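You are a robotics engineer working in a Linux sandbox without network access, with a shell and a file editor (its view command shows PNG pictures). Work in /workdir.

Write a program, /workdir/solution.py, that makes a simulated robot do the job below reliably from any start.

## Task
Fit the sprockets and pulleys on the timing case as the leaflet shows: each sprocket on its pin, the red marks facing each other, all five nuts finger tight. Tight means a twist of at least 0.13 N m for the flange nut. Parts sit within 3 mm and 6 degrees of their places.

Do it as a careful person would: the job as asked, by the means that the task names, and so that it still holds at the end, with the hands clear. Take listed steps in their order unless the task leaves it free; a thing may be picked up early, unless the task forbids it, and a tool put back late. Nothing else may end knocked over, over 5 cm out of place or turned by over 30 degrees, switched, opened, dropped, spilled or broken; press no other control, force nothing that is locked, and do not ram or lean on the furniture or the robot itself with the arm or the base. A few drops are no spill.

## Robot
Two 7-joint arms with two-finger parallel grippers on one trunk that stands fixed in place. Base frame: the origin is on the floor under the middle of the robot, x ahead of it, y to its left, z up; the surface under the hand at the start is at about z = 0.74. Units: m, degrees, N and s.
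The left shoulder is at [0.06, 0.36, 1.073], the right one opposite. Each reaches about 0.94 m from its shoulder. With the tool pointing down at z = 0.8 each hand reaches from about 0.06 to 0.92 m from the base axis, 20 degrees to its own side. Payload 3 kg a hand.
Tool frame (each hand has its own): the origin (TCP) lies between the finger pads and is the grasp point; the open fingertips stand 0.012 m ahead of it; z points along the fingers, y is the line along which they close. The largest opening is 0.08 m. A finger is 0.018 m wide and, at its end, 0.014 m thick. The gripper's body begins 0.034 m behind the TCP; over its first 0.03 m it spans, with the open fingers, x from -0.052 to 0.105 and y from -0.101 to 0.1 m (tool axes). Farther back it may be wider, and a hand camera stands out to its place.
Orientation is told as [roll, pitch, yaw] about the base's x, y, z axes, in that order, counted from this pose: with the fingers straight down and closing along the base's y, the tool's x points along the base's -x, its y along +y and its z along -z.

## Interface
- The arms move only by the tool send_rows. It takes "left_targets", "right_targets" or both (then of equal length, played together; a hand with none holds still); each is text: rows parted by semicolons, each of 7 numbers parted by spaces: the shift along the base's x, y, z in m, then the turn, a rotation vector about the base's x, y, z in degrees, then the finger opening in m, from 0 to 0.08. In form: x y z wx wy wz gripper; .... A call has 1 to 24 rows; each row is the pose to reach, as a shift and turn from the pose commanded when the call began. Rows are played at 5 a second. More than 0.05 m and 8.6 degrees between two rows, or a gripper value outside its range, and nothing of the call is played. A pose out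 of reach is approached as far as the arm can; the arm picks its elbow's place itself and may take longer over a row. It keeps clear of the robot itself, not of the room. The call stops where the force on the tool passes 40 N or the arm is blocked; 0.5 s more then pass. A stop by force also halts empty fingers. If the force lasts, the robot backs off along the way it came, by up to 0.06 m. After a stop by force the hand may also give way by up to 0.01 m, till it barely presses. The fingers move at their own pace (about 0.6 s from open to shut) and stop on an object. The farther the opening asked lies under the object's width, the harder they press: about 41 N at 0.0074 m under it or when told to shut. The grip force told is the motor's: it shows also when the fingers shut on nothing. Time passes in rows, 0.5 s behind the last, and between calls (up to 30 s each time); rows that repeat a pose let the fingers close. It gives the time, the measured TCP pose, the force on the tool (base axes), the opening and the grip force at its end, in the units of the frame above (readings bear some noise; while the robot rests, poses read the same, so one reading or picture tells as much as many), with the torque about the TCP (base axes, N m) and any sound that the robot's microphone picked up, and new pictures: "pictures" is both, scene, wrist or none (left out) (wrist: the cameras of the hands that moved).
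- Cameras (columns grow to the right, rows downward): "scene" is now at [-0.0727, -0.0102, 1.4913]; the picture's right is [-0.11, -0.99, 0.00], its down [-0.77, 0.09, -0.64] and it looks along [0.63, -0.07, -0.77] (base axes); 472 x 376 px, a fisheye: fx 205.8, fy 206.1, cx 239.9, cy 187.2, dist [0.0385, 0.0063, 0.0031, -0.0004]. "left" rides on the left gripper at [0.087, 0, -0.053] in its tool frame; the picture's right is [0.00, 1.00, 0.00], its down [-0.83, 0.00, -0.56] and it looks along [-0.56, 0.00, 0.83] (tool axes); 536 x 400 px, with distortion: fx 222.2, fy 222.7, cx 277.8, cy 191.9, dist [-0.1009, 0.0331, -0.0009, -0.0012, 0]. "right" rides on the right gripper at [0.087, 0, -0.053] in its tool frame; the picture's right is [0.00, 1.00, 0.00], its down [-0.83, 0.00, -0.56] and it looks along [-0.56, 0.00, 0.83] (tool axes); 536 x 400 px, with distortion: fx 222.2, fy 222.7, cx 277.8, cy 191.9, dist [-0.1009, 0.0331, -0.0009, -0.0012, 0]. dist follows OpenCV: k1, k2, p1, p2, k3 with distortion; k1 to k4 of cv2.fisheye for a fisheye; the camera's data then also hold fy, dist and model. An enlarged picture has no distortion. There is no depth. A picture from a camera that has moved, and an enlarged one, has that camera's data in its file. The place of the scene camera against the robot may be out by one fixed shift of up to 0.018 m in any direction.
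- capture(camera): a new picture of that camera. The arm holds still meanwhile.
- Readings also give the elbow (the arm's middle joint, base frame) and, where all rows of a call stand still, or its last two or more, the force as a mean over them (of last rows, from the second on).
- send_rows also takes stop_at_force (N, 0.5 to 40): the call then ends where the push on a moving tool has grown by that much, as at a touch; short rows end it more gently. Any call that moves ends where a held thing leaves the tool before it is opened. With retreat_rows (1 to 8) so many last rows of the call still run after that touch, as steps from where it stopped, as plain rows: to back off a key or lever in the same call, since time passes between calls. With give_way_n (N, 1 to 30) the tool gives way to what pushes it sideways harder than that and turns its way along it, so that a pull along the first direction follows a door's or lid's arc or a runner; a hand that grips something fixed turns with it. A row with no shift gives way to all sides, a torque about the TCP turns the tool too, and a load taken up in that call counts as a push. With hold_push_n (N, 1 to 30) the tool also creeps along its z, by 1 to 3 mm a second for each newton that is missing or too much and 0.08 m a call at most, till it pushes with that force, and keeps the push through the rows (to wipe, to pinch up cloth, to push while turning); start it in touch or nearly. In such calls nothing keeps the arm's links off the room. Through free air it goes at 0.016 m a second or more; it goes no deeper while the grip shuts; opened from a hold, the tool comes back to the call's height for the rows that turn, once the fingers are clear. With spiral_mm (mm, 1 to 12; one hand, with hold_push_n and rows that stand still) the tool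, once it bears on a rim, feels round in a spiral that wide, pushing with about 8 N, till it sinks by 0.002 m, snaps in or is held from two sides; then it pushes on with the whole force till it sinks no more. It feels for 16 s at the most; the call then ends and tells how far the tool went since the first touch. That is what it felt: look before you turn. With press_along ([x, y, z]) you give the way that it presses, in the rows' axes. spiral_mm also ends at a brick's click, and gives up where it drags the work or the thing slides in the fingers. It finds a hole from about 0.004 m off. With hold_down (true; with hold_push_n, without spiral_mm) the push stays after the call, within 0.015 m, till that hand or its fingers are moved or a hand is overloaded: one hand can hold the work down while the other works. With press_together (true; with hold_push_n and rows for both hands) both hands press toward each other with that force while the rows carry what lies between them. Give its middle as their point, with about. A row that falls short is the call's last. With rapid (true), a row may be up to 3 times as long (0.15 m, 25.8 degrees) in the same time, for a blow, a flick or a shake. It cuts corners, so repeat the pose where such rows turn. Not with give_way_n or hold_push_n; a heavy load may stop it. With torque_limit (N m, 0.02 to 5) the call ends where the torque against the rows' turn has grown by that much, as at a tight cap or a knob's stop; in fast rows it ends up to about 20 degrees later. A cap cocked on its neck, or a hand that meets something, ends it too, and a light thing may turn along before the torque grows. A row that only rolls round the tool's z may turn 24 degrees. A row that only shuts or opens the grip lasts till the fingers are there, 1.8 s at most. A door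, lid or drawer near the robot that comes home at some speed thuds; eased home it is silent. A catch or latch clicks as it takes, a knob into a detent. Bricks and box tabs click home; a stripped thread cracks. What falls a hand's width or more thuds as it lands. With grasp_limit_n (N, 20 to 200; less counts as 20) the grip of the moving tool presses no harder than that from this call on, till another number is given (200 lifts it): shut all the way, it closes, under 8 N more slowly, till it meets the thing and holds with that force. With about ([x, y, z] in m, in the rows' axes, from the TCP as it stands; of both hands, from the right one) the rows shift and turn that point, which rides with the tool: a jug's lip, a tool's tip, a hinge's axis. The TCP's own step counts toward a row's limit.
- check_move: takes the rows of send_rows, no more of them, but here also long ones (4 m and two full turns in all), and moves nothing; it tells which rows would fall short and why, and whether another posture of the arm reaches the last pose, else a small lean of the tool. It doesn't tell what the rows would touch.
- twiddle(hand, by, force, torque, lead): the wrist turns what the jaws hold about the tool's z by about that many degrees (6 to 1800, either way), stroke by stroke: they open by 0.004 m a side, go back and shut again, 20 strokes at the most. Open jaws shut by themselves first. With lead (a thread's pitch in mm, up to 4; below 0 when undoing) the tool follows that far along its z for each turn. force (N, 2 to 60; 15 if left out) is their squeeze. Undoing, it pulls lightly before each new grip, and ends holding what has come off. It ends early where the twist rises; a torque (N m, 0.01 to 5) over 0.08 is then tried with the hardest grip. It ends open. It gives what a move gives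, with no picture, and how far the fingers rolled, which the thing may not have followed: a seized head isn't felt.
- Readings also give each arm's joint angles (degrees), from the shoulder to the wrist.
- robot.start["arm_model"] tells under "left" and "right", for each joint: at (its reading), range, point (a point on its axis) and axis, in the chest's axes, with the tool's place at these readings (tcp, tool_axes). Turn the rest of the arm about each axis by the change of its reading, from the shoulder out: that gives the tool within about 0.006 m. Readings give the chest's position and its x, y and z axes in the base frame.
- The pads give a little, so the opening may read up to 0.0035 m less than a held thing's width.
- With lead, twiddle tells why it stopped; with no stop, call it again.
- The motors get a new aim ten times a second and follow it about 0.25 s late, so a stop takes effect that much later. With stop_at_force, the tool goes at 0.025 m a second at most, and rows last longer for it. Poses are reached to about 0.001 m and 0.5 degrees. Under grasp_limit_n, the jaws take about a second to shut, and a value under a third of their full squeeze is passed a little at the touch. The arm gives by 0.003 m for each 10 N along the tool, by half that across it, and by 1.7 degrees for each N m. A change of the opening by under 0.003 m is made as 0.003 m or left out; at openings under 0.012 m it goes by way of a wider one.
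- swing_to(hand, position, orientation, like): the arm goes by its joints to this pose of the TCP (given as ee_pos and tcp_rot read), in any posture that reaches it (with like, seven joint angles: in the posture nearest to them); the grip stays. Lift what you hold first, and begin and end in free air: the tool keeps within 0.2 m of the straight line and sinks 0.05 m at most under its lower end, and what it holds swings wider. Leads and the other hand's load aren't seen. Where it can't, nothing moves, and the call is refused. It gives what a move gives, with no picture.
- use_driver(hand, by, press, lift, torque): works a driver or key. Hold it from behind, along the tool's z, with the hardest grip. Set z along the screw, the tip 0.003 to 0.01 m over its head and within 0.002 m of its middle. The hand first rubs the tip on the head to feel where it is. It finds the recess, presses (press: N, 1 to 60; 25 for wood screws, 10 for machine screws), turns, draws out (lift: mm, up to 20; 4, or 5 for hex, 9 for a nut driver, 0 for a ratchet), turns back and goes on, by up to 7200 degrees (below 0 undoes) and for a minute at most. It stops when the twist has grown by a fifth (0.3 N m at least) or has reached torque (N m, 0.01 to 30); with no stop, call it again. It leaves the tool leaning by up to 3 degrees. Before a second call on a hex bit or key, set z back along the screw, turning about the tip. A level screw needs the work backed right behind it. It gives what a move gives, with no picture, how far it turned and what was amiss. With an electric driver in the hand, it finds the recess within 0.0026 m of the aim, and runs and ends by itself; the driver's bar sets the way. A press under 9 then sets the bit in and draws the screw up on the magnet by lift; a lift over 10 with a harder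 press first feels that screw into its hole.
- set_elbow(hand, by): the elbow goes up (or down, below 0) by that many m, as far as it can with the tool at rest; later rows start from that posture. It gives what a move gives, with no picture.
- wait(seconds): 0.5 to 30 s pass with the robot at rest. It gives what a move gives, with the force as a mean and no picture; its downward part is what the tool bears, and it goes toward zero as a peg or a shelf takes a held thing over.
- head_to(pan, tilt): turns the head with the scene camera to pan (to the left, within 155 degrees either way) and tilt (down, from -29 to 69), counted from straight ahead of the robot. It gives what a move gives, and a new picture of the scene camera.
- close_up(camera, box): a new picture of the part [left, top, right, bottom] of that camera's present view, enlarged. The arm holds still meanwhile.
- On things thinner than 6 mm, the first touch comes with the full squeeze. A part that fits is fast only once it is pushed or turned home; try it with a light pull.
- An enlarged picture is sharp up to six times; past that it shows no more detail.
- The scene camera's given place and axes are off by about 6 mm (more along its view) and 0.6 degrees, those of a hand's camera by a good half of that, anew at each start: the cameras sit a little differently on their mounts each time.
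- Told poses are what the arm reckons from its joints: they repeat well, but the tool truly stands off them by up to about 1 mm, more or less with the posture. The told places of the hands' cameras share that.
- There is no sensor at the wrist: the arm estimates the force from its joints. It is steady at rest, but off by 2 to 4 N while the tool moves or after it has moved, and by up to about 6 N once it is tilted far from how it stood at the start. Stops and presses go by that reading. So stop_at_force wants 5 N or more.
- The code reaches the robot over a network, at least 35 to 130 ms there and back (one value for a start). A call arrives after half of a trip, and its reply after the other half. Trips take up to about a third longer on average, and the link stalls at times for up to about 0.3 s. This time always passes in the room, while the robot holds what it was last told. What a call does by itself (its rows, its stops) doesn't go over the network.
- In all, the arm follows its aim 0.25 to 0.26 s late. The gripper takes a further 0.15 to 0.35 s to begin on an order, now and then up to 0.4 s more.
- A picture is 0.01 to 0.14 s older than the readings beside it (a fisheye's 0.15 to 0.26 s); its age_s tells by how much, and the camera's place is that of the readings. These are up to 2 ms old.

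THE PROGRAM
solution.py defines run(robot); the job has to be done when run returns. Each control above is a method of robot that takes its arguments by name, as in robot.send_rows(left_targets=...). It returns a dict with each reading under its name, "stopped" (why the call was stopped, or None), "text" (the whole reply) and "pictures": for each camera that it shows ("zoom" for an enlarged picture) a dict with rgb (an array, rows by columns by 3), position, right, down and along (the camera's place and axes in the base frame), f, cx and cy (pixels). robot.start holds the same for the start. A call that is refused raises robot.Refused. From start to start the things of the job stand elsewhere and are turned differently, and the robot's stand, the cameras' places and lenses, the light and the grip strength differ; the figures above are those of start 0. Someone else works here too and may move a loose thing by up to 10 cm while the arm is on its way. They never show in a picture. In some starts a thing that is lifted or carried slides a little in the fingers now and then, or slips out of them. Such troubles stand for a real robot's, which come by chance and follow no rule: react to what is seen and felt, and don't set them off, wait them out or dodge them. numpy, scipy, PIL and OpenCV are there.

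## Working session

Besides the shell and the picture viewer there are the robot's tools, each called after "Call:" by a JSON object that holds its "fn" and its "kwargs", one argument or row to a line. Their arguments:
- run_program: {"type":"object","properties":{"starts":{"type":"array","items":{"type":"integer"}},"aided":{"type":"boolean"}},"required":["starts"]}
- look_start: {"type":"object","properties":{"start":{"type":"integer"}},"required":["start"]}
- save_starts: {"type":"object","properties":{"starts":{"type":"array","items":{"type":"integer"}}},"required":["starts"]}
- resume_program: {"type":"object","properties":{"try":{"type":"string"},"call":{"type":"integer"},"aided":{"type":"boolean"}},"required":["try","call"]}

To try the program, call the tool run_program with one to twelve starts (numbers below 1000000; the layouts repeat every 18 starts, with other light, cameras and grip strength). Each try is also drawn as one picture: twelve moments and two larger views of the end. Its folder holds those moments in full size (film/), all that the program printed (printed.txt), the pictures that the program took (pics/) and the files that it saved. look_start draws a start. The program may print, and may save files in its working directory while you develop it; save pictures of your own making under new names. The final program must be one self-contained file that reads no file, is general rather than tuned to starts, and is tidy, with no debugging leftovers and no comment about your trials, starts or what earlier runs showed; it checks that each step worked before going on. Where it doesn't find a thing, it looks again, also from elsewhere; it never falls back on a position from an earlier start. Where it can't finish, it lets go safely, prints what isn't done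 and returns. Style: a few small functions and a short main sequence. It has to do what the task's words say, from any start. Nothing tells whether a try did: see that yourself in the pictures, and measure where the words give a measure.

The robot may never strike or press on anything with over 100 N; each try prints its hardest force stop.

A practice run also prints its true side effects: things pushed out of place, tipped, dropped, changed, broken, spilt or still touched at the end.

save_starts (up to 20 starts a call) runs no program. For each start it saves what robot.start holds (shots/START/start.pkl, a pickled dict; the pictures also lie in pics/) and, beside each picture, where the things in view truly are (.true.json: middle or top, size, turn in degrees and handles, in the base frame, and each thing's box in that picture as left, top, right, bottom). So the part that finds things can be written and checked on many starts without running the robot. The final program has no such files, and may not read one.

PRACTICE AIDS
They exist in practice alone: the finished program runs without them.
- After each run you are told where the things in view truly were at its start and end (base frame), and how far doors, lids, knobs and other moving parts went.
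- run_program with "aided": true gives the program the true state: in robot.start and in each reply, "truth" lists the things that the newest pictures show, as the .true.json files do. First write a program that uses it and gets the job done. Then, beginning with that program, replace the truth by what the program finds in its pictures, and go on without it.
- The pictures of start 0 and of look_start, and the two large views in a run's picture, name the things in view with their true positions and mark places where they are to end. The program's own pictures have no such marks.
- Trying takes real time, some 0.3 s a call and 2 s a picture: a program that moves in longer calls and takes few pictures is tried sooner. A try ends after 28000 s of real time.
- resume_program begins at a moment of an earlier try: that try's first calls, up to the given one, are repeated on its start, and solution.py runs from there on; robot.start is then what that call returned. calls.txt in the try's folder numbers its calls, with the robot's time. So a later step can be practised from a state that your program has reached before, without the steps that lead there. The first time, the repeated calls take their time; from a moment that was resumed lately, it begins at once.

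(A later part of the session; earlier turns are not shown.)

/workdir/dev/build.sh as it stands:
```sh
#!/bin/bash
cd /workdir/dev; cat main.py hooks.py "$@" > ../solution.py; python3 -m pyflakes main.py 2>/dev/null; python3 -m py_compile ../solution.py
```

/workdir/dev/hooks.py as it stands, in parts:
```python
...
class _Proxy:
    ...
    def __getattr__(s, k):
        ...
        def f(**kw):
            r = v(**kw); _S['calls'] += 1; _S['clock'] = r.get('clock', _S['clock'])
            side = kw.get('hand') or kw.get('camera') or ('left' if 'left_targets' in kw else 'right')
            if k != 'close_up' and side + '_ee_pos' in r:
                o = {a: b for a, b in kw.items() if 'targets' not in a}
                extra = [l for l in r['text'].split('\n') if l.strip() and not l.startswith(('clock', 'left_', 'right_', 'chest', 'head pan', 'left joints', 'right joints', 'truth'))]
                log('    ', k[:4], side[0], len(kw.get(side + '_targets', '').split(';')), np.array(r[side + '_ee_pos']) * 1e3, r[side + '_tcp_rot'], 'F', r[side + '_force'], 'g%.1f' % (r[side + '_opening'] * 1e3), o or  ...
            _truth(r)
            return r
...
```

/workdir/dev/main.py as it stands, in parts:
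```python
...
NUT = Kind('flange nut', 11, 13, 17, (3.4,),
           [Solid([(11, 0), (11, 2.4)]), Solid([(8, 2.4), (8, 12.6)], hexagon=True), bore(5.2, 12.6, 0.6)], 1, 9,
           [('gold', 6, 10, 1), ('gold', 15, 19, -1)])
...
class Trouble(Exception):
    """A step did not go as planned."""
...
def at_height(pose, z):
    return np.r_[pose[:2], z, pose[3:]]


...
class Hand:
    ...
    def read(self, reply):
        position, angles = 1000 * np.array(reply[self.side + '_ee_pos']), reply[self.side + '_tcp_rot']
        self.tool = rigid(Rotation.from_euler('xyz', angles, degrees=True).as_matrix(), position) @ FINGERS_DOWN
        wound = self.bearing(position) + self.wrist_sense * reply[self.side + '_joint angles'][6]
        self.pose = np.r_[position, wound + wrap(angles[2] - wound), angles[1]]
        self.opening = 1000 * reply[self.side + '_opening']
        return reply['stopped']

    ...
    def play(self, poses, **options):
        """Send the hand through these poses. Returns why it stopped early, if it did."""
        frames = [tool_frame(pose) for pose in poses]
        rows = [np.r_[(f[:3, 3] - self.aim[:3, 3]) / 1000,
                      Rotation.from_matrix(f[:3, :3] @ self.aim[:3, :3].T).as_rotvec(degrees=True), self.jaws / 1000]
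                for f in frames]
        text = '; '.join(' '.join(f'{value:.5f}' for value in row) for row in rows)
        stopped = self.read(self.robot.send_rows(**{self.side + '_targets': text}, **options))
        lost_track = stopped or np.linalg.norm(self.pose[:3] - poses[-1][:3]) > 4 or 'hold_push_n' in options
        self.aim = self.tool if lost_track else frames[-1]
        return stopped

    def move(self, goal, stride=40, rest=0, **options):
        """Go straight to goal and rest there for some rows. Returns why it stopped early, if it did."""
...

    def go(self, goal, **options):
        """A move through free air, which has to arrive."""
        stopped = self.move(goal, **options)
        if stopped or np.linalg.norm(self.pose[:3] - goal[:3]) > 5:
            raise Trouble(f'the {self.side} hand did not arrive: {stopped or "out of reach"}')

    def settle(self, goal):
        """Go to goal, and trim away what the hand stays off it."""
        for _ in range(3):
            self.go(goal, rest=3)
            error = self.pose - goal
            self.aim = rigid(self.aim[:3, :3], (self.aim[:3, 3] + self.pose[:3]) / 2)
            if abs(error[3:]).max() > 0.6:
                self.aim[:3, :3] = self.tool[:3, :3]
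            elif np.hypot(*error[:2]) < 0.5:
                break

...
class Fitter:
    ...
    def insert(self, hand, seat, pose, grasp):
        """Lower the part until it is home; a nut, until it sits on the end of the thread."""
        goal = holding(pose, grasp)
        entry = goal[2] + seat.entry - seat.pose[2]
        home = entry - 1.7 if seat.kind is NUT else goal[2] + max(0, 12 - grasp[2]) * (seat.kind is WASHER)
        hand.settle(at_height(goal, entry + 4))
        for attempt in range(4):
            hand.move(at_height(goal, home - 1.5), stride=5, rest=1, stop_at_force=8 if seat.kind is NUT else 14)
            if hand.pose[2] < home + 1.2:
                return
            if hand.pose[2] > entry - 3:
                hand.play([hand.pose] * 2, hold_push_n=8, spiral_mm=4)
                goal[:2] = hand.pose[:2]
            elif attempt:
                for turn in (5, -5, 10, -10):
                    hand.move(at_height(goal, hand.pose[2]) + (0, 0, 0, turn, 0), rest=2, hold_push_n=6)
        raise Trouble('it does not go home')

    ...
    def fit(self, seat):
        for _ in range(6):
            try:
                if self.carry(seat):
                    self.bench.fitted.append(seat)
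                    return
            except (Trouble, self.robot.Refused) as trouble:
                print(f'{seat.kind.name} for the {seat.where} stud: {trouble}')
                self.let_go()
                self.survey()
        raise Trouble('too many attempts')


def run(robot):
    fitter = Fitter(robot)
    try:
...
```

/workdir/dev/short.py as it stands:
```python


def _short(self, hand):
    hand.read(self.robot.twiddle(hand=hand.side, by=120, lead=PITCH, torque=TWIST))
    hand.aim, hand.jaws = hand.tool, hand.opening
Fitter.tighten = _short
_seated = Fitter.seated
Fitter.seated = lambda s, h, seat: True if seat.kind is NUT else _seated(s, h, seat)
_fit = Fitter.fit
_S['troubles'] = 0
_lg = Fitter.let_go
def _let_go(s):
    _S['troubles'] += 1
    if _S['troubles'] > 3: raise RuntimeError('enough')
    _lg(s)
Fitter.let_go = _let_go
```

```bash
cd /workdir; sed -n '/FIND_PARTS/,$p' runs/014_start0/log.txt | cut -c1-230 | head -90
```

```text
   70.3    82 c45   FIND_PARTS cam s(531,130) cam s(847,302) idler(565,-294) tensi(811,-185) belt (933,-398) sproc(718,339) sproc(723,283) crank(699,-605) flang(744,-349) flang(839,-381) flang(637,-345) flang(760,-526) flang(644,-
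   84.6    90 c46        send l 17 [779.5 135.7 860.1] [-0.2, -0.2, -30.2] F [1.2, -1.5, 0.2] g17.3   
   84.6    91 c47     align v020 standing 1 [781.29 139.89 741.21   0.     0.  ] d [1.82 4.28 0.   0.   0.  ] share 0.81
   84.6    91 c47   CHOOSE drive pin->far cam [781.29 139.89 741.21   0.     0.  ] left grasp [  0.    0.   27.5 -10.    0. ] open 17 put [751.3   12.55 756.49   9.94   0.  ] direct True
   85.5    92 c48        send l 1 [779.1 135.9 871.5] [-0.2, -0.2, -30.2] F [2.0, -1.0, -1.8] g17.3   
   86.7    93 c49        send l 3 [780.6 140.3 859.8] [-0.3, -0.2, -9.8] F [1.8, -2.1, -1.1] g17.3   
   88.2    94 c50        send l 5 [780.8 139.4 788.7] [-0.2, -0.2, -10.0] F [0.9, -2.0, -1.4] g17.3   
   89.5    95 c51        send l 4 [781.1 140.7 788.6] [-0.2, -0.2, -10.0] F [1.0, -0.8, -1.0] g17.3   
   90.9    96 c52        send l 4 [780.9 139.7 788.6] [-0.2, -0.2, -10.0] F [1.5, -0.2, -1.5] g17.3   
   92.6    98 c53        send l 6 [781.5 139.8 768.7] [-0.2, -0.2, -10.0] F [0.5, -1.2, 0.6] g17.3 {'stop_at_force': 10}  
   93.8    99 c54        send l 2 [781.5 139.8 768.8] [-0.2, -0.2, -10.0] F [0.3, -1.2, 0.9] g6.8   
   93.8    99 c54         truth drive pin [781. 140. 752.] 49.0 tilt 1
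   95.5   101 c55        send l 6 [781.1 139.7 872. ] [-0.2, -0.1, -10.0] F [1.0, -1.2, -0.9] g6.8   
   95.5   101 c55         truth drive pin [781. 140. 855.] 49.0 tilt 1
   97.3   103 c56        send l 6 [751.5  13.  871.6] [0.1, -0.1, -0.2] F [1.0, -0.3, 0.1] g6.8   
   97.3   103 c56         truth drive pin [751.  13. 855.] 59.0 tilt 1
   97.3   104 c57     align v021 in_hand 1 [  0.47  -0.58  27.58 -10.    -0.79] d [ 0.47 -0.58 -0.01  0.   -0.79] share 0.52
   98.9   106 c58        send l 5 [751.9  12.9 801.2] [0.1, -0.1, -0.2] F [1.2, -0.6, -0.2] g6.8   
   98.9   106 c58         truth drive pin [751.  13. 784.] 59.0 tilt 1
  100.5   108 c59        send l 5 [752.1  12.8 794.3] [0.1, -0.1, -0.2] F [1.3, -1.3, -1.4] g6.8 {'stop_at_force': 14} STOP stopped in row 5 (left hand): touch ["stopped in row 5 (left hand): the force on the tool changed by as mu
  100.5   108 c59         truth drive pin [751.  13. 778.] 59.0 tilt 1
  118.2   131 c60        send l 2 [751.5  12.6 783.7] [-0.2, 0.4, 0.6] F [-1.5, 1.6, 10.4] g6.8 {'hold_push_n': 8, 'spiral_mm': 4}  ['the left tool went since the first touch: [-0.0006, 0.0, -0.0006]']
  118.2   131 c60         truth drive pin [751.  13. 768.] 57.0 tilt 1
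  119.1   133 c61        send l 2 [751.8  12.4 783.6] [-0.2, 0.3, 0.1] F [-4.0, 3.0, 12.6] g6.8 {'stop_at_force': 14}  
  119.1   133 c61         truth drive pin [751.  13. 768.] 57.0 tilt 0
  121.3   135 c62        send l 2 [751.7  12.4 783.7] [-0.2, 0.4, 0.1] F [1.1, -1.0, 0.7] g13.9   
  123.1   136 c63        send l 6 [751.5  12.6 854. ] [-0.2, 0.8, 0.1] F [1.7, -2.8, -0.4] g13.9   
  123.1   136 c63   TROUBLE in carry the left hand did not arrive: out of reach
  124.4   137 c64        send l 2 [751.5  12.6 853.8] [-0.2, 0.8, 0.0] F [1.8, -2.8, -0.5] g20.7   
  125.6   139 c65        send l 3 [751.4  12.5 859.1] [-0.2, 0.8, 0.0] F [1.2, -2.0, -0.5] g20.7   
  126.7   139 c66        send r 2 [ 349.5 -539.8 1089.8] [0.1, 0.0, 0.1] F [-2.1, 0.3, 2.2] g79.9   
  127.8   140 c67        send r 3 [ 349.5 -539.8 1089.8] [0.1, 0.0, 0.1] F [-2.2, 0.2, 2.1] g79.9   
  128.6   141 c68        send l 1 [751.4  12.6 871.1] [-0.2, 0.8, 0.0] F [2.6, -1.3, -0.2] g20.7   
  131.5   143 c69        send l 12 [ 454.4  195.1 1089.3] [0.0, -0.3, 0.1] F [2.0, 0.3, -1.2] g20.7   
  133.9   146 c71        send l 8 [ 724.7  195.  1089.1] [0.1, -0.2, 0.0] F [0.2, 0.1, -2.1] g20.7   
  136.4   148 c73        send l 9 [ 725.   494.8 1089.3] [0.1, -0.2, 0.0] F [-0.3, -1.7, 0.0] g20.7   
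  138.7   151 c75        send l 8 [ 454.7  494.5 1089.3] [0.1, -0.3, 0.0] F [1.1, 0.4, -1.2] g20.7   
  140.7   153 c77        send l 3 [ 351.   539.8 1089.5] [0.1, -0.2, 0.0] F [0.9, 0.2, -0.7] g20.7   
  143.8   156 c78        send r 13 [ 454.   -94.3 1089.1] [0.0, 0.0, 0.1] F [-1.0, -1.2, 0.4] g79.9   
  146.0   158 c80        send r 8 [ 724.6  -95.7 1089.7] [0.0, 0.0, 0.0] F [-3.5, 1.2, 0.9] g79.9   
  148.6   161 c82        send r 9 [ 724.5 -395.1 1089.7] [0.1, 0.0, 0.1] F [-1.9, 0.6, 0.5] g79.9   
  150.8   164 c84        send r 8 [ 455.  -394.5 1089.6] [0.1, -0.2, 0.1] F [-1.3, 2.4, 2.3] g79.9   
  150.8   174 c85   FIND_PARTS cam s(531,130) cam s(848,301) idler(565,-294) tensi(811,-185) belt (933,-398) sproc(722,283) sproc(720,339) crank(698,-604) flang(839,-380) flang(744,-348) flang(762,-527) flang(632,-344) flang(645,-
  161.8   181 c86        send r 5 [ 349.2 -540.1 1088.9] [0.3, -0.2, 0.2] F [-0.5, 0.2, 1.0] g79.9   
  166.5   184 c87        send l 17 [670.  190.9 859.6] [0.2, -0.1, -10.1] F [0.8, 0.7, 0.1] g17.0   
  166.5   185 c88     align v030 standing 1 [671.78 192.47 741.21  -1.41   0.  ] d [ 1.61  1.09  0.   -1.41  0.  ] share 0.75
  166.5   185 c88   CHOOSE drive pin->far cam [671.78 192.47 741.21  -1.41   0.  ] left grasp [  0.    0.   27.5 -10.    0. ] open 17 put [751.3   12.55 756.49   9.94   0.  ] direct True
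  167.4   185 c89        send l 1 [670.  190.9 871.8] [0.2, -0.1, -10.1] F [0.7, -0.8, 0.2] g17.0   
  168.2   186 c90        send l 1 [671.6 193.  859.7] [0.2, -0.2, -11.5] F [0.9, -1.0, -0.2] g17.0   
  169.7   187 c91        send l 5 [672.  192.4 788.4] [0.2, -0.1, -11.5] F [3.8, 1.1, 0.5] g17.0   
  171.5   188 c92        send l 6 [671.5 192.7 768.5] [0.2, -0.1, -11.5] F [2.5, -0.5, -0.8] g17.0 {'stop_at_force': 10}  
  172.8   190 c93        send l 2 [671.5 192.7 768.5] [0.2, -0.1, -11.5] F [2.5, -0.2, -1.0] g6.8   
  172.8   190 c93         truth drive pin [671. 193. 752.] -5.0 tilt 2
  174.6   191 c94        send l 6 [671.3 192.3 872.5] [0.2, -0.1, -11.5] F [2.0, -1.7, 0.6] g6.8   
  174.6   191 c94         truth drive pin [671. 193. 856.] -5.0 tilt 2
  176.6   194 c95        send l 7 [750.9  13.3 872. ] [0.0, -0.2, -0.2] F [2.0, -2.3, -1.0] g6.8   
  176.6   194 c95         truth drive pin [751.  14. 856.] 7.0 tilt 2
  176.6   194 c96         truth drive pin [750.  14. 856.] 7.0 tilt 2
  176.6   194 c96     align v031 in_hand 1 [ -0.43  -0.43  27.26 -10.     0.09] d [-0.43 -0.43 -0.02  0.    0.09] share 0.37
  178.2   196 c97        send l 5 [752.1  12.5 806.8] [-0.1, -0.5, -0.2] F [-2.9, 2.1, 10.6] g6.8   
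  178.2   196 c97         truth drive pin [751.  13. 768.] 57.0 tilt 3
  178.2   196 c97         truth drive pin [752.  13. 792.] 6.0 tilt 2
  178.2   196 c97   TROUBLE in carry the left hand did not arrive: out of reach
  179.6   198 c98        send l 3 [750.4  13.  865.1] [0.0, -0.2, -0.3] F [0.3, -1.0, -1.4] g6.8   
  179.6   198 c98         truth drive pin [750.  13. 850.] 6.0 tilt 2
  180.9   199 c99        send l 2 [750.6  12.9 865.2] [0.0, -0.2, -0.3] F [1.1, -0.7, -1.8] g13.9   
  180.9   199 c99         truth drive pin [726.  26. 760.] 69.0 tilt 90
  182.1   200 c100       send l 3 [750.6  12.9 865.2] [0.0, -0.2, -0.3] F [0.9, -0.8, -1.9] g13.9   
  183.0   201 c101       send r 2 [ 349.2 -539.6 1089.6] [0.1, 0.0, 0.1] F [0.5, -0.9, 1.5] g79.9   
  184.2   202 c102       send r 3 [ 348.3 -539.5 1089.5] [0.1, 0.0, 0.1] F [0.6, -0.9, 2.1] g79.9   
  184.9   202 c103       send l 1 [751.   12.9 871.6] [0.1, -0.2, -0.3] F [2.0, -1.5, -1.1] g13.9   
  187.9   204 c104       send l 12 [ 380.1   94.6 1090.3] [0.1, -0.1, 0.3] F [1.1, -0.9, -1.6] g13.9   
  190.1   206 c106       send l 8 [ 650.2   94.9 1089.7] [0.2, 0.1, 0.3] F [0.4, 0.7, -2.0] g13.9   
  192.6   209 c108       send l 9 [ 650.   394.9 1090.6] [0.2, 0.0, 0.3] F [0.7, 0.2, -0.9] g13.9   
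  194.8   212 c110       send l 8 [ 380.2  395.3 1090.4] [0.2, -0.1, 0.3] F [0.4, 0.1, -0.1] g13.9   
  196.5   214 c112       send l 4 [ 349.7  540.4 1090.5] [0.1, 0.0, 0.3] F [2.0, -2.0, -1.7] g13.9   
  199.0   216 c113       send r 10 [ 379.3 -194.4 1089.4] [0.0, 0.0, 0.1] F [-2.1, 0.9, 2.4] g79.9   
  201.2   219 c115       send r 8 [ 649.7 -195.8 1089.5] [0.1, 0.0, 0.1] F [-2.5, -0.3, 0.6] g79.9   
  203.6   223 c117       send r 9 [ 649.5 -495.5 1089.5] [0.1, 0.0, 0.0] F [-1.2, 0.4, -0.2] g79.9   
  205.8   226 c119       send r 8 [ 379.1 -494.9 1089.2] [0.1, -0.1, 0.1] F [-0.8, 2.0, -0.1] g79.9   
  205.8   236 c120  FIND_PARTS cam s(531,129) cam s(847,303) idler(565,-294) tensi(811,-185) belt (935,-399) sproc(722,283) sproc(718,339) crank(699,-605) flang(761,-523) flang(647,-431) flang(838,-381) flang(743,-350) flang(636,-
  215.9   242 c121       send r 2 [ 349.9 -539.9 1089.9] [0.2, -0.1, 0.1] F [-1.0, 1.0, 0.8] g79.9   
  220.7   245 c122       send l 21 [728.6  18.6 860.6] [0.2, 0.0, -9.8] F [1.5, -1.2, -0.6] g17.0   
  220.7   246 c123    align v040 standing 1 [724.    25.08 757.21  -0.     0.  ] d [-4.69  6.2   0.   -0.    0.  ] share 0.34
  220.7   246 c123  TROUBLE in choose it is not where it was seen
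  220.7   246 c123  TROUBLE in carry it is not where it was seen
  222.1   247 c124       send l 2 [728.7  18.8 860.6] [0.2, 0.0, -9.8] F [2.0, -1.1, -0.7] g23.8   
  223.3   248 c125       send l 3 [728.6  18.8 860.5] [0.2, 0.0, -9.8] F [1.8, -1.1, -0.8] g23.8   
  224.2   248 c126       send r 2 [ 349.9 -540.  1089.8] [0.1, 0.0, 0.1] F [-2.7, 1.2, 2.9] g79.9   
  225.4   249 c127       send r 3 [ 349.9 -540.  1089.8] [0.1, -0.1, 0.1] F [-2.5, 1.2, 3.3] g79.9   
```

```bash
cd /workdir; python3 - <<'EOF'
s=open('dev/main.py').read()
old=s[s.index("    def go(self, goal, **options):"):s.index("    def settle(self, goal):")]
new='''    def go(self, goal, **options):
        """A move through free air, which has to arrive."""
        for _ in range(3):
            stopped = self.move(goal, **options)
            if stopped or self.force > 14:
                raise Trouble(f'the {self.side} hand met something')
            if np.linalg.norm(self.pose[:3] - goal[:3]) < 3:
                return
        raise Trouble(f'the {self.side} hand does not reach')

'''
s=s.replace(old,new)
s=s.replace("poses[-1][:3]) > 4 or","poses[-1][:3]) >= 3 or")
s=s.replace('''        self.opening = 1000 * reply[self.side + '_opening']
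''','''        self.opening, self.force = 1000 * reply[self.side + '_opening'], np.linalg.norm(reply[self.side + '_force'])
''')
old=s[s.index("        for attempt in range(4):"):s.index("        raise Trouble('it does not go home')")]
new='''        for _ in range(6):
            before = hand.pose[2]
            hand.move(at_height(goal, home - 1.5), stride=5, rest=1, stop_at_force=8 if seat.kind is NUT else 14)
            if hand.pose[2] < home + 1.2:
                return
            if hand.pose[2] < before - 1:
                continue
            if hand.pose[2] > entry - 3:
                hand.play([hand.pose] * 2, hold_push_n=8, spiral_mm=3)
                goal[:2] = hand.pose[:2]
            else:
                for turn in (5, -5, 10, -10):
                    hand.move(at_height(goal, hand.pose[2]) + (0, 0, 0, turn, 0), rest=2, hold_push_n=6)
'''
s=s.replace(old,new)
open('dev/main.py','w').write(s)
h=open('dev/hooks.py').read()
h=h.replace("'right joints', 'truth'))","'right joints', 'truth', 'stopped'))")
open('dev/hooks.py','w').write(h)
EOF
dev/build.sh short.py
```

```text
(no output)
```

Call:
{"fn": "run_program", "kwargs": {
  "starts": [0],
  "aided": true
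}}

```text
start 0: the program ran to its end; ended at 647 s after 401 calls; force stops 2, the hardest at 40 N; side effects: none; picture: runs/015_start0/film.png
truly, at the start (base frame, m): drive pin middle [0.781, 0.14, 0.752], turned 49.0 degrees; cam sprocket middle [0.53, 0.13, 0.755], turned -122.0 degrees; sprocket washer middle [0.718, 0.338, 0.756], turned -86.0 degrees; drive pin middle [0.671, 0.192, 0.752], turned -4.0 degrees; cam sprocket middle [0.846, 0.302, 0.755], turned 172.0 degrees; sprocket washer middle [0.722, 0.283, 0.756], turned -86.0 degrees; crank sprocket middle [0.7, -0.605, 0.753], turned -149.0 degrees; belt guide middle [0.936, -0.398, 0.756], turned -80.0 degrees; idler pulley middle [0.565, -0.293, 0.753], turned 177.0 degrees; tensioner pulley middle [0.812, -0.184, 0.753], turned -157.0 degrees; flange nut middle [0.746, -0.351, 0.746], turned 149.0 degrees; flange nut middle [0.649, -0.434, 0.746], turned -80.0 degrees; flange nut middle [0.765, -0.528, 0.746], turned -156.0 degrees; flange nut middle [0.843, -0.382, 0.746], turned 30.0 degrees; flange nut middle [0.637, -0.347, 0.746], turned -135.0 degrees; pin rack middle [0.65, 0.295, 0.748], turned -90.0 degrees
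truly, at the end (base frame, m): drive pin middle [0.669, 0.013, 0.768], turned 150.0 degrees; cam sprocket middle [0.767, 0.013, 0.783], turned -177.0 degrees; sprocket washer middle [0.652, 0.013, 0.8], turned -115.0 degrees; drive pin middle [0.751, 0.013, 0.768], turned 7.0 degrees; cam sprocket middle [0.653, 0.013, 0.783], turned 0.0 degrees; sprocket washer middle [0.767, 0.012, 0.8], turned -71.0 degrees; belt guide middle [0.71, -0.213, 0.796], turned -70.0 degrees; idler pulley middle [0.776, -0.117, 0.781], turned -173.0 degrees; tensioner pulley middle [0.644, -0.104, 0.781], turned -97.0 degrees; flange nut middle [0.767, 0.013, 0.818], turned 119.0 degrees; flange nut middle [0.584, -0.39, 0.746], turned -88.0 degrees; flange nut middle [0.765, -0.528, 0.746], turned -156.0 degrees; flange nut middle [0.71, -0.212, 0.813], turned -82.0 degrees; flange nut middle [0.653, 0.013, 0.818], turned 162.0 degrees; guide rest middle [0.936, -0.399, 0.747], turned -80.0 degrees; paint tin middle [1.0, -0.635, 0.819], turned -110.0 degrees
drive pin for the far cam stud: the left hand met something
belt guide for the crank stud: it cannot be gripped where it is
belt guide for the crank stud: it slipped out of the fingers
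flange nut for the tensioner stud: the fingers did not get hold of it
uring handling of the above exception, another exception occurred:

Traceback (most recent call last):
  File "solution.py", line 1057, in run
    try: (globals().get('experiment') or _run)(_Proxy(robot))
         ~~~~~~~~~~~~~~~~~~~~~~~~~~~~~~~~~~~~~^^^^^^^^^^^^^^^
  File "solution.py", line 994, in run
    fitter.fit(seat)
    ~~~~~~~~~~^^^^^^
  File "solution.py", line 984, in fit
    self.let_go()
    ~~~~~~~~~~~^^
  File "solution.py", line 1073, in _let_go
    if _S['troubles'] > 3: raise RuntimeError('enough')
                           ^^^^^^^^^^^^^^^^^^^^^^^^^^^^
RuntimeError: enough
```

```bash
cd /workdir; grep -v "send\|truth" runs/015_start0/log.txt | cut -c1-210; grep -n -B12 -A3 "TROUBLE in carry" runs/015_start0/log.txt | cut -c1-200
```

```text
   44.4    55 c32     align v008 place 12 [710.34  11.92 739.73  -0.1    0.    -4.86  -1.73  -1.63  -0.15   0.34   0.16] d [-0.16 -0.58 -0.27 -0.1   0.  ] share 0.80
   68.6    87 c45     align v014 place 12 [710.29  13.23 741.33   0.04   0.     1.62  -1.65  -0.56   0.08   0.12  -0.3 ] d [-0.21  0.73  1.33  0.04  0.  ] share 0.81
   68.6    95 c45   FIND_PARTS cam s(531,130) cam s(847,302) idler(565,-294) tensi(811,-185) belt (933,-399) sproc(723,282) sproc(718,339) crank(698,-605) flang(838,-381) flang(635,-345) flang(744,-350) flang(7
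   82.4   108 c47     align v020 standing 1 [781.61 140.12 741.33   0.     0.  ] d [2.15 4.53 0.   0.   0.  ] share 0.81
   82.4   108 c47   CHOOSE drive pin->far cam [781.61 140.12 741.33   0.     0.  ] left grasp [  0.    0.   27.5 -10.    0. ] open 17 put [751.31  12.56 756.53   9.97   0.  ] direct True
   94.0   125 c56     align v021 in_hand 1 [  0.5   -0.46  28.01 -10.    -0.6 ] d [ 0.5  -0.46 -0.06  0.   -0.6 ] share 0.40
   95.3   128 c57   TROUBLE in carry the left hand met something
  131.8   188 c85   FIND_PARTS cam s(532,130) cam s(848,301) idler(566,-294) tensi(812,-185) belt (934,-398) sproc(723,282) sproc(720,339) crank(698,-606) flang(745,-348) flang(839,-380) flang(762,-527) flang(6
  145.1   195 c88     align v030 standing 1 [671.44 192.58 741.33  -1.41   0.  ] d [ 1.27  1.18  0.   -1.41  0.  ] share 0.79
  145.1   195 c88   CHOOSE drive pin->far cam [671.44 192.58 741.33  -1.41   0.  ] left grasp [  0.    0.   27.5 -10.    0. ] open 17 put [751.31  12.56 756.53   9.97   0.  ] direct True
  155.3   206 c96     align v031 in_hand 1 [  0.42  -0.57  27.39 -10.    -0.56] d [ 0.42 -0.57  0.02  0.   -0.56] share 0.49
  161.6   216 c101    align v032 standing 1 [751.29  13.42 758.05   0.04   0.  ] d [0.   0.16 0.73 0.   0.  ] share 0.62
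  161.6   216 c101  CARRY drive pin->far cam True
  170.8   223 c105    align v033 standing 1 [448.67   0.73 739.73   1.45   0.  ] d [ 0.64 -0.26  0.    1.45  0.  ] share 0.86
  170.8   224 c105  CHOOSE drive pin->near cam [448.67   0.73 739.73   1.45   0.  ] right grasp [ 0.   0.  27.5 40.   0. ] open 17 put [669.31  12.6  756.53 139.97   0.  ] direct True
  183.7   242 c113    align v034 in_hand 1 [ 0.09  0.44 27.15 40.   -0.93] d [ 0.09  0.44 -0.12  0.   -0.93] share 0.51
  191.4   254 c119    align v035 standing 1 [669.33  11.82 757.36 179.86   0.  ] d [-0.01 -0.17  1.64 -0.04  0.  ] share 0.64
  191.4   254 c119  CARRY drive pin->near cam True
  202.2   268 c124    align v036 standing 4 [531.16 130.08 741.33   0.     0.  ] d [-0.56 -0.04  0.    0.    0.  ] share 0.91
  202.2   268 c124    align v036 standing 5 [ 531.15  130.06  741.33 -123.09    0.  ] d [-0.01 -0.02  0.   -0.09  0.  ] share 0.91
  202.2   268 c124  CHOOSE cam sprocket->far cam [ 531.15  130.06  741.33 -123.09    0.  ] left grasp [  0.    0.   27.5 150.    0. ] open 55 put [ 767.31   12.55  768.53 -180.03    0.  ] direct True
  215.4   289 c133    align v037 in_hand 5 [  0.54  -0.66  27.96 152.02   0.38] d [ 0.54 -0.66  0.28  2.02  0.38] share 0.75
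  222.9   302 c138    align v038 standing 4 [767.41  13.44 769.18 180.04   0.  ] d [ 0.12  0.16 -0.15  0.    0.  ] share 0.79
  222.9   302 c138    align v038 standing 5 [767.5   13.53 769.14 181.53   0.  ] d [ 0.09  0.09 -0.04  1.49  0.  ] share 0.86
  222.9   302 c138  CARRY cam sprocket->far cam True
  227.3   308 c141    align v039 standing 4 [846.63 302.72 741.33   0.     0.  ] d [-1.22  1.41  0.    0.    0.  ] share 0.82
  227.3   308 c141    align v039 standing 5 [846.58 302.71 741.33 171.26   0.  ] d [-0.05 -0.01  0.    0.26  0.  ] share 0.83
  227.3   308 c141  CHOOSE cam sprocket->near cam [846.58 302.71 741.33 171.26   0.  ] left grasp [   0.     0.    27.5 -160.     0. ] open 55 put [653.31  12.61 768.53  -0.03   0.  ] direct True
  244.4   336 c151    align v040 in_hand 5 [  -0.4    -0.45   27.42 -160.35    0.12] d [-0.4  -0.45  0.05 -0.35  0.12] share 0.73
  252.4   350 c156    align v041 standing 4 [653.17  13.36 769.07   0.04   0.  ] d [-0.12  0.17 -0.26  0.    0.  ] share 0.79
  252.4   350 c156    align v041 standing 5 [653.11  13.44 769.01   2.41   0.  ] d [-0.06  0.08 -0.05 -0.63  0.  ] share 0.82
  252.4   350 c156  CARRY cam sprocket->near cam True
  258.1   357 c159    align v042 standing 2 [722.7  283.07 755.33   0.01   0.  ] d [-0.43  0.89  0.    0.01  0.  ] share 0.88
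  258.1   357 c159    align v042 standing 2 [729.27 277.6  741.33   0.     0.  ] d [ 6.15 -4.58  0.    0.    0.  ] share 0.31
  258.1   357 c159  CHOOSE sprocket washer->far cam [722.7  283.07 755.33   0.01   0.  ] left grasp [  0.   0.  11. -50.   0.] open 45 put [767.31  12.55 798.53  19.97   0.  ] direct True
  269.2   375 c167    align v043 in_hand 2 [  0.59  -0.85  11.12 -50.     0.66] d [ 0.59 -0.85  0.24  0.    0.66] share 0.72
  278.0   389 c174    align v044 standing 2 [767.17  13.   800.04   1.9    0.  ] d [-0.12 -0.28  0.72  1.86  0.  ] share 0.72
  278.0   389 c174  CARRY sprocket washer->far cam True
  282.4   393 c177    align v045 standing 2 [718.39 339.13 755.33   0.     0.  ] d [-1.19 -0.17  0.    0.    0.  ] share 0.87
  282.4   393 c177    align v045 standing 2 [727.11 340.7  741.33  -0.     0.  ] d [ 7.54  1.4   0.   -0.    0.  ] share 0.32
  282.4   393 c177  CHOOSE sprocket washer->near cam [718.39 339.13 755.33   0.     0.  ] left grasp [ 0.  0. 11.  0.  0.] open 45 put [653.31  12.61 798.53 -30.03   0.  ] direct True
  296.5   409 c187    align v046 in_hand 2 [-0.1  -0.94 11.52  0.    0.16] d [-0.1  -0.94  0.04  0.    0.16] share 0.82
  302.5   421 c192    align v047 standing 2 [653.21  13.33 798.97   0.05   0.  ] d [-0.08  0.14 -0.35  0.    0.  ] share 0.73
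  302.5   421 c192  CARRY sprocket washer->near cam True
  311.1   430 c196    align v048 standing 2 [ 699.88 -604.76  739.73    0.      0.  ] d [1.75 0.82 0.   0.   0.  ] share 0.62
  311.1   430 c196    align v048 standing 3 [ 699.89 -604.79  739.73 -148.95    0.  ] d [ 0.01 -0.03  0.    1.05  0.  ] share 0.58
  311.1   430 c196  CHOOSE crank sprocket->crank [ 699.89 -604.79  739.73 -148.95    0.  ] right grasp [  0.   0.  24. 120.   0.] open 61 put [ 710.2  -212.42  768.53  -90.03    0.  ] direct True
  326.5   449 c205    align v049 in_hand 3 [ -0.26   0.54  23.92 121.83   0.49] d [-0.26  0.54 -0.45  1.83  0.49] share 0.88
  335.4   461 c211    align v050 standing 2 [ 709.97 -213.1   768.58  -90.1     0.  ] d [ 0.03 -0.02  0.85  0.    0.  ] share 0.60
  335.4   461 c211    align v050 standing 3 [ 709.94 -213.08  768.68  -90.16    0.  ] d [-0.03  0.02  0.1  -0.06  0.  ] share 0.80
  335.4   461 c211  CARRY crank sprocket->crank True
  340.0   467 c214    align v051 standing 2 [ 936.35 -398.69  753.73   -0.07    0.  ] d [ 1.96 -0.5   0.   -0.07  0.  ] share 0.92
  340.0   467 c214    align v051 standing 2 [ 946.86 -398.07  739.73    0.      0.  ] d [12.47  0.12  0.    0.    0.  ] share 0.21
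  340.0   467 c214  TROUBLE in choose it cannot be gripped where it is
  340.0   467 c214  TROUBLE in carry it cannot be gripped where it is
  367.9   505 c236  FIND_PARTS idler(565,-294) tensi(811,-185) belt (933,-400) flang(647,-431) flang(761,-525) flang(838,-381) flang(743,-350) flang(636,-345) tall [(array([ 898., -298.], dtype=float32), array(
  379.1   516 c239    align v060 standing 2 [ 936.16 -398.67  753.73    0.05    0.  ] d [2.84 1.23 0.   0.05 0.  ] share 0.93
  379.1   516 c239    align v060 standing 2 [ 946.38 -397.05  739.73    0.      0.  ] d [13.06  2.85  0.    0.    0.  ] share 0.22
  379.1   516 c239  CHOOSE belt guide->crank [ 936.16 -398.67  753.73    0.05    0.  ] right grasp [ -2.93   0.    13.95  10.   -32.  ] open 61 put [465.     0.   740.53  30.     0.  ] direct False
  398.4   547 c250  CARRY belt guide->crank False
  401.3   551 c253    align v061 standing 2 [460.06  -5.12 753.73  30.16   0.  ] d [-4.94 -5.12  0.    0.16  0.  ] share 0.25
  401.3   551 c253    align v061 standing 2 [465.16  -0.77 739.73  30.02   0.  ] d [ 0.16 -0.77  0.    0.02  0.  ] share 0.75
  401.3   551 c253  CHOOSE belt guide->crank [465.16  -0.77 739.73  30.02   0.  ] right grasp [ 0.  0. 11. 10.  0.] open 61 put [ 710.2  -212.42  794.53    9.97    0.  ] direct True
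  414.6   565 c262  TROUBLE in carry it slipped out of the fingers
  440.3   601 c283  FIND_PARTS idler(565,-294) tensi(811,-185) belt (461,4) flang(839,-381) flang(635,-345) flang(744,-349) flang(760,-526) flang(644,-431) tall [(array([ 896., -300.], dtype=float32), array([10
  451.1   610 c286    align v070 standing 2 [460.57  -5.35 753.73   0.     0.  ] d [-0.68 -9.74  0.    0.    0.  ] share 0.23
  451.1   610 c286    align v070 standing 2 [465.94  -1.39 739.73  -0.11   0.  ] d [ 4.68 -5.78  0.   -0.11  0.  ] share 0.70
  451.1   610 c286  CHOOSE belt guide->crank [465.94  -1.39 739.73  -0.11   0.  ] right grasp [ 0.  0. 11. 40.  0.] open 61 put [ 710.2  -212.42  794.53  -20.03    0.  ] direct True
  462.4   625 c294    align v071 in_hand 2 [-0.93  0.47 12.2  40.    0.02] d [-0.93  0.47 -0.48  0.    0.02] share 0.84
  470.0   639 c300    align v072 standing 2 [ 709.99 -213.07  794.65   -2.22    0.  ] d [ 0.04  0.01  0.93 -2.12  0.  ] share 0.77
  470.0   639 c300  CARRY belt guide->crank True
  474.0   643 c303    align v073 standing 4 [ 812.5  -185.19  739.73    0.01    0.  ] d [1.07 0.13 0.   0.01 0.  ] share 0.78
  474.0   643 c303  CHOOSE tensioner pulley->tensioner [ 812.5  -185.19  739.73    0.01    0.  ] right grasp [  0.   0.  24. -30.   0.] open 65 put [ 644.25 -104.39  768.53   59.97    0.  ] direct True
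  485.0   659 c311    align v074 in_hand 4 [  0.72   0.41  23.78 -30.     0.9 ] d [ 0.72  0.41 -0.5   0.    0.9 ] share 0.76
  492.9   670 c316    align v075 standing 4 [ 644.26 -105.11  768.73   -0.7     0.  ] d [ 0.13 -0.15  1.   -0.6   0.  ] share 0.80
  492.9   670 c316  CARRY tensioner pulley->tensioner True
  496.8   674 c319    align v076 standing 4 [ 565.75 -293.53  739.73    0.      0.  ] d [0.84 0.34 0.   0.   0.  ] share 0.81
  496.8   674 c319  CHOOSE idler pulley->idler [ 565.75 -293.53  739.73    0.      0.  ] right grasp [ 0.  0. 24. 10.  0.] open 65 put [ 776.25 -117.46  768.53    9.97    0.  ] direct True
  507.3   689 c327    align v077 in_hand 4 [ 0.07  0.46 23.65 10.   -0.49] d [ 0.07  0.46 -0.32  0.   -0.49] share 0.75
  515.1   702 c332    align v078 standing 4 [ 776.06 -118.05  768.67   -0.1     0.  ] d [-0.05  0.14  0.94 -0.    0.  ] share 0.78
  515.1   702 c332  CARRY idler pulley->idler True
  519.0   707 c335    align v079 standing 2 [ 746.83 -351.    739.73    0.      0.  ] d [ 2.78 -2.01  0.    0.    0.  ] share 0.62
  519.0   707 c335    align v079 standing 3 [ 746.76 -351.09  739.73  -92.61    0.  ] d [-0.07 -0.1   0.    0.39  0.  ] share 0.66
  519.0   707 c335  CHOOSE flange nut->far cam [ 746.76 -351.09  739.73  -92.61    0.  ] right grasp [ 0.   0.  15.4 60.   0. ] open 26 put [767.31  12.55 803.53 -30.03   0.  ] direct True
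  532.6   727 c343    align v080 in_hand 3 [-0.97  0.42 15.26 59.12  0.12] d [-0.97  0.42 -0.42 -0.88  0.12] share 0.55
  550.7   755 c346       twid r 1 [766.6  12.6 826.7] [0.2, 0.4, 29.1] F [-2.6, -1.1, 0.5] g26.5 {'hand': 'right', 'by': 120, 'lead': 1.5, 'torque': 0.3}  ['stops so far: 2, the hardest at 40 N', 'fingers rolle
  553.2   758 c348  CARRY flange nut->far cam True
  557.8   764 c351    align v081 standing 2 [ 638.26 -347.34  739.73    0.      0.  ] d [ 2.85 -2.01  0.    0.    0.  ] share 0.61
  557.8   764 c351    align v081 standing 3 [ 638.29 -347.36  739.73   44.88    0.  ] d [ 0.03 -0.01  0.   -0.12  0.  ] share 0.65
  557.8   764 c351  CHOOSE flange nut->near cam [ 638.29 -347.36  739.73   44.88    0.  ] right grasp [  0.    0.   15.4 -60.    0. ] open 26 put [653.31  12.61 803.53  89.97   0.  ] direct True
  570.3   781 c360    align v082 in_hand 3 [ -0.13   0.27  15.33 -59.78  -0.1 ] d [-0.13  0.27 -0.24  0.22 -0.1 ] share 0.51
  596.5   826 c370       twid r 1 [652.9  12.9 824.3] [0.0, 0.1, -89.7] F [-2.2, -0.8, 0.9] g30.6 {'hand': 'right', 'by': 120, 'lead': 1.5, 'torque': 0.3}  ['stops so far: 2, the hardest at 40 N', 'fingers roll
  599.2   828 c372  CARRY flange nut->near cam True
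  604.1   834 c375    align v083 standing 2 [ 843.79 -383.11  739.73    0.      0.  ] d [ 4.53 -2.38  0.    0.    0.  ] share 0.60
  604.1   834 c375    align v083 standing 3 [ 843.86 -383.15  739.73   89.47    0.  ] d [ 0.07 -0.05  0.   -0.53  0.  ] share 0.64
  604.1   834 c375  CHOOSE flange nut->crank [ 843.86 -383.15  739.73   89.47    0.  ] right grasp [  0.    0.   15.4 -60.    0. ] open 26 put [ 710.2  -212.42  798.53   69.97    0.  ] direct True
  617.9   852 c385    align v084 in_hand 3 [ -0.95   0.26  14.91 -60.74   0.31] d [-0.95  0.26 -0.37 -0.74  0.31] share 0.52
  628.2   872 c388       twid r 1 [ 709.6 -210.1  821.5] [0.1, -0.4, -110.9] F [-2.9, -0.1, 0.0] g29.6 {'hand': 'right', 'by': 120, 'lead': 1.5, 'torque': 0.3}  ['stops so far: 2, the hardest at 40 N', 'fingers
  630.9   875 c390  CARRY flange nut->crank True
  636.4   881 c393    align v085 standing 2 [ 650.28 -433.78  739.73    0.      0.  ] d [ 6.55 -3.03  0.    0.    0.  ] share 0.62
  636.4   881 c393    align v085 standing 3 [ 650.3  -433.79  739.73  159.36    0.  ] d [ 0.03 -0.01  0.    0.36  0.  ] share 0.68
  636.4   881 c393  CHOOSE flange nut->tensioner [ 650.3  -433.79  739.73  159.36    0.  ] right grasp [   0.     0.    15.4 -180.     0. ] open 26 put [ 644.25 -104.39  794.53  199.97    0.  ] direct True
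  647.3   892 c401  TROUBLE in carry the fingers did not get hold of it
  647.3   892 c401  Traceback (most recent call last):
  File "solution.py", line 979, in fit
    if self.carry(seat):
       ~~~~~~~~~~^^^^^^
  File "solution.py", line 1048, in g
    try: r = f(s, *a, **k)
             ~^^^^^^^^^^^^
  File "solution.py", line 949, in carry
    grasp = self.pick(part, plan)
  File "solution.py", line 878, in pick
    raise Trouble('the fingers did not get hold of it')
<run_path>.Trouble: the fingers did not get hold of it

During handling of the above exception, another exception occurred:

Traceback (most recent call last):
  File "solution.py", line 1057, in run
    try: (globals().get('experiment') or _run)(_Proxy(robot))
         ~~~~~~~~~~~~~~~~~~~~~~~~~~~~~~~~~~~~~^^^^^^^^^^^^^^^
  File "solution.py", line 994, in run
    fitter.fit(seat)
    ~~~~~~~~~~^^^^^^
  File "solution.py", line 984, in fit
    self.let_go()
    ~~~~~~~~~~~^^
  File "solution.py", line 1073, in _let_go
    if _S['troubles'] > 3: raise RuntimeError('enough')
                           ^^^^^^^^^^^^^^^^^^^^^^^^^^^^
RuntimeError: enough

  647.3   892 c401  END
34-   86.0   112 c50        send l 5 [780.7 140.1 789.3] [-0.2, 0.1, -10.2] F [2.2, -0.6, -1.2] g17.3   
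35-   87.3   114 c51        send l 4 [781.8 140.  788.6] [-0.2, 0.1, -10.2] F [2.0, -1.6, -1.4] g17.3   
36-   89.1   116 c52        send l 6 [781.8 140.4 769.2] [-0.2, 0.1, -10.2] F [2.3, -1.1, -0.8] g17.3 {'stop_at_force': 10}  
37-   90.4   118 c53        send l 2 [781.8 140.4 769.4] [-0.2, 0.1, -10.2] F [2.3, -1.5, 0.0] g6.8   
38-   90.4   118 c53         truth drive pin [781. 141. 752.] 49.0 tilt 3
39-   92.2   121 c54        send l 6 [781.6 140.7 871.8] [-0.1, 0.1, -10.1] F [1.0, -1.2, -1.6] g6.8   
40-   92.2   121 c54         truth drive pin [781. 141. 855.] 49.0 tilt 3
41-   94.0   124 c55        send l 6 [751.6  12.8 871.7] [0.1, -0.3, -0.4] F [1.0, -0.9, 0.6] g6.8   
42-   94.0   124 c55         truth drive pin [751.  13. 854.] 59.0 tilt 2
43-   94.0   125 c56     align v021 in_hand 1 [  0.5   -0.46  28.01 -10.    -0.6 ] d [ 0.5  -0.46 -0.06  0.   -0.6 ] share 0.40
44-   95.3   128 c57        send l 5 [752.3  13.3 807.9] [0.0, 0.1, 0.0] F [0.0, -0.4, -1.7] g6.8  STOP stopped in row 4 (left hand): the force on the tool passed its limit at 40 N (the readings are f
45-   95.3   128 c57         truth drive pin [751.  13. 791.] 59.0 tilt 2
46:   95.3   128 c57   TROUBLE in carry the left hand met something
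47-   96.6   131 c58        send l 3 [751.7  13.9 871.3] [0.1, 0.3, 0.0] F [-0.3, -0.3, -0.3] g6.8   ['stops so far: 1, the hardest at 40 N']
48-   96.6   131 c58         truth drive pin [751.  14. 854.] 59.0 tilt 2
49-   98.9   135 c59        send l 8 [449.4   0.7 871.4] [0.1, 0.1, -42.7] F [2.1, 0.3, -1.8] g6.8   ['stops so far: 1, the hardest at 40 N']
--
257-  332.1   457 c208       send r 11 [ 710.1 -212.1  792.1] [0.3, -0.3, 31.8] F [0.7, 4.0, 2.8] g51.7 {'stop_at_force': 14}  ['stops so far: 1, the hardest at 40 N']
258-  332.1   457 c208        truth crank sprocket [ 710. -212.  781.] -89.0 tilt 0
259-  333.6   459 c209       send r 2 [ 710.2 -212.1  792.1] [0.3, -0.2, 31.8] F [-2.3, 1.4, 1.7] g58.5   ['stops so far: 1, the hardest at 40 N']
260-  335.4   461 c210       send r 6 [ 709.9 -212.3  860.7] [0.3, -0.2, 31.8] F [-1.0, 0.1, 1.2] g58.5   ['stops so far: 1, the hardest at 40 N']
261-  335.4   461 c211    align v050 standing 2 [ 709.97 -213.1   768.58  -90.1     0.  ] d [ 0.03 -0.02  0.85  0.    0.  ] share 0.60
262-  335.4   461 c211    align v050 standing 3 [ 709.94 -213.08  768.68  -90.16    0.  ] d [-0.03  0.02  0.1  -0.06  0.  ] share 0.80
263-  335.4   461 c211  CARRY crank sprocket->crank True
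264-  337.2   463 c212       send r 1 [ 709.6 -212.5  871.9] [0.3, -0.2, 31.8] F [-2.6, 0.6, -0.1] g61.5   ['stops so far: 1, the hardest at 40 N']
265-  340.0   466 c213       send r 11 [ 931.7 -399.1  860.4] [0.4, -32.2, 10.0] F [-0.9, -1.7, 2.4] g61.5   ['stops so far: 1, the hardest at 40 N']
266-  340.0   467 c214    align v051 standing 2 [ 936.35 -398.69  753.73   -0.07    0.  ] d [ 1.96 -0.5   0.   -0.07  0.  ] share 0.92
267-  340.0   467 c214    align v051 standing 2 [ 946.86 -398.07  739.73    0.      0.  ] d [12.47  0.12  0.    0.    0.  ] share 0.21
268-  340.0   467 c214  TROUBLE in choose it cannot be gripped where it is
269:  340.0   467 c214  TROUBLE in carry it cannot be gripped where it is
270-  341.6   468 c215       send l 2 [ 349.9  540.2 1089.9] [0.1, 0.1, 0.0] F [1.7, 0.3, 0.3] g48.6   ['stops so far: 1, the hardest at 40 N']
271-  342.8   469 c216       send l 3 [ 349.9  540.2 1089.9] [0.1, 0.1, 0.0] F [2.1, 0.2, 0.5] g48.6   ['stops so far: 1, the hardest at 40 N']
272-  343.9   470 c217       send r 2 [ 931.7 -399.   860.5] [0.4, -32.2, 10.0] F [-1.0, -1.6, 2.4] g68.7   ['stops so far: 1, the hardest at 40 N']
--
312-  401.3   551 c253  CHOOSE belt guide->crank [465.16  -0.77 739.73  30.02   0.  ] right grasp [ 0.  0. 11. 10.  0.] open 61 put [ 710.2  -212.42  794.53    9.97    0.  ] direct True
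313-  402.4   552 c254       send r 1 [465.4   0.2 871.1] [0.1, -0.2, 39.8] F [-1.6, -0.2, -1.2] g61.9   ['stops so far: 1, the hardest at 40 N']
314-  403.1   553 c255       send r 1 [465.   -1.1 858.8] [0.0, -0.2, 39.8] F [-2.9, -0.5, 1.8] g61.9   ['stops so far: 1, the hardest at 40 N']
315-  404.9   554 c256       send r 6 [465.7  -1.1 759.9] [0.0, 0.0, 39.9] F [-3.9, 1.2, 1.1] g61.9   ['stops so far: 1, the hardest at 40 N']
316-  406.2   555 c257       send r 4 [464.8  -0.2 760.9] [0.0, 0.0, 39.9] F [-3.1, 0.2, 0.1] g61.9   ['stops so far: 1, the hardest at 40 N']
317-  407.6   557 c258       send r 4 [465.7  -1.1 760.9] [0.0, 0.0, 39.9] F [-4.0, 0.7, 0.0] g61.9   ['stops so far: 1, the hardest at 40 N']
318-  409.1   559 c259       send r 5 [465.   -0.9 752.3] [0.0, 0.0, 39.8] F [-3.8, -0.1, 6.8] g61.9 {'stop_at_force': 10}  ['stops so far: 1, the hardest at 40 N']
319-  410.0   560 c260       send r 2 [465.   -1.1 752.5] [-0.2, 0.1, 40.0] F [-1.8, -1.8, 1.6] g58.1  STOP stopped in row 1 (right hand): the force on the tool passed its limit at 40 N (the readings 
320-  410.0   560 c260        truth belt guide [465.  -1. 742.] -50.0 tilt 0
321-  411.8   562 c261       send r 6 [464.6  -0.4 873.8] [0.0, 0.0, 40.0] F [-1.5, 1.1, 1.3] g0.0   ['stops so far: 2, the hardest at 40 N']
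322-  411.8   562 c261        truth belt guide [466.  -1. 742.] -49.0 tilt 0
323-  414.6   565 c262       send r 11 [ 709.7 -213.2  873.3] [-0.1, 0.1, 19.7] F [-3.4, 2.5, -0.4] g0.0   ['stops so far: 2, the hardest at 40 N']
324:  414.6   565 c262  TROUBLE in carry it slipped out of the fingers
325-  415.7   566 c263       send l 2 [ 349.9  540.  1090.1] [0.3, 0.1, 0.0] F [0.6, 0.3, 0.8] g55.4   ['stops so far: 2, the hardest at 40 N']
326-  416.9   567 c264       send l 3 [ 349.9  540.  1090.1] [0.3, 0.1, 0.0] F [0.5, 0.4, 0.9] g55.4   ['stops so far: 2, the hardest at 40 N']
327-  418.0   568 c265       send r 2 [ 709.6 -213.   873.4] [-0.1, 0.1, 19.8] F [-3.7, 2.5, -0.1] g6.1   ['stops so far: 2, the hardest at 40 N']
--
493-  636.4   881 c393    align v085 standing 2 [ 650.28 -433.78  739.73    0.      0.  ] d [ 6.55 -3.03  0.    0.    0.  ] share 0.62
494-  636.4   881 c393    align v085 standing 3 [ 650.3  -433.79  739.73  159.36    0.  ] d [ 0.03 -0.01  0.    0.36  0.  ] share 0.68
495-  636.4   881 c393  CHOOSE flange nut->tensioner [ 650.3  -433.79  739.73  159.36    0.  ] right grasp [   0.     0.    15.4 -180.     0. ] open 26 put [ 644.25 -104.39  794.53  199.97    0.  ] di
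496-  637.5   882 c394       send r 1 [ 642.8 -430.2  872. ] [-0.1, 0.6, -0.1] F [-2.6, 0.7, -0.2] g25.5   ['stops so far: 2, the hardest at 40 N']
497-  638.7   884 c395       send r 3 [ 650.7 -433.7  859.9] [-0.1, 0.4, -20.7] F [-3.3, 0.1, 1.7] g25.5   ['stops so far: 2, the hardest at 40 N']
498-  640.4   886 c396       send r 6 [ 650.2 -433.   769.4] [-0.1, 0.4, -20.5] F [-2.1, 0.8, 0.4] g25.5   ['stops so far: 2, the hardest at 40 N']
499-  640.4   886 c396        truth flange nut [ 584. -390.  746.] -88.0 tilt 0
500-  641.8   887 c397       send r 4 [ 649.9 -434.2  769.5] [-0.1, 0.4, -20.5] F [-2.8, 1.2, -0.6] g25.5   ['stops so far: 2, the hardest at 40 N']
501-  643.1   888 c398       send r 4 [ 649.9 -434.2  769.5] [-0.1, 0.4, -20.5] F [-3.0, 1.0, -0.5] g25.5   ['stops so far: 2, the hardest at 40 N']
502-  644.6   889 c399       send r 5 [ 650.6 -433.8  755.6] [-0.1, 0.4, -20.5] F [-2.3, -0.6, 2.5] g25.5 {'stop_at_force': 10}  ['stops so far: 2, the hardest at 40 N']
503-  646.0   891 c400       send r 2 [ 650.6 -433.8  755.7] [-0.1, 0.4, -20.5] F [-2.3, -0.6, 2.5] g0.0   ['stops so far: 2, the hardest at 40 N']
504-  647.3   892 c401       send r 2 [ 650.6 -433.8  755.7] [-0.1, 0.4, -20.5] F [-2.3, -0.6, 2.5] g25.8   ['stops so far: 2, the hardest at 40 N']
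505:  647.3   892 c401  TROUBLE in carry the fingers did not get hold of it
506-  647.3   892 c401  Traceback (most recent call last):
507-  File "solution.py", line 979, in fit
508-    if self.carry(seat):
```

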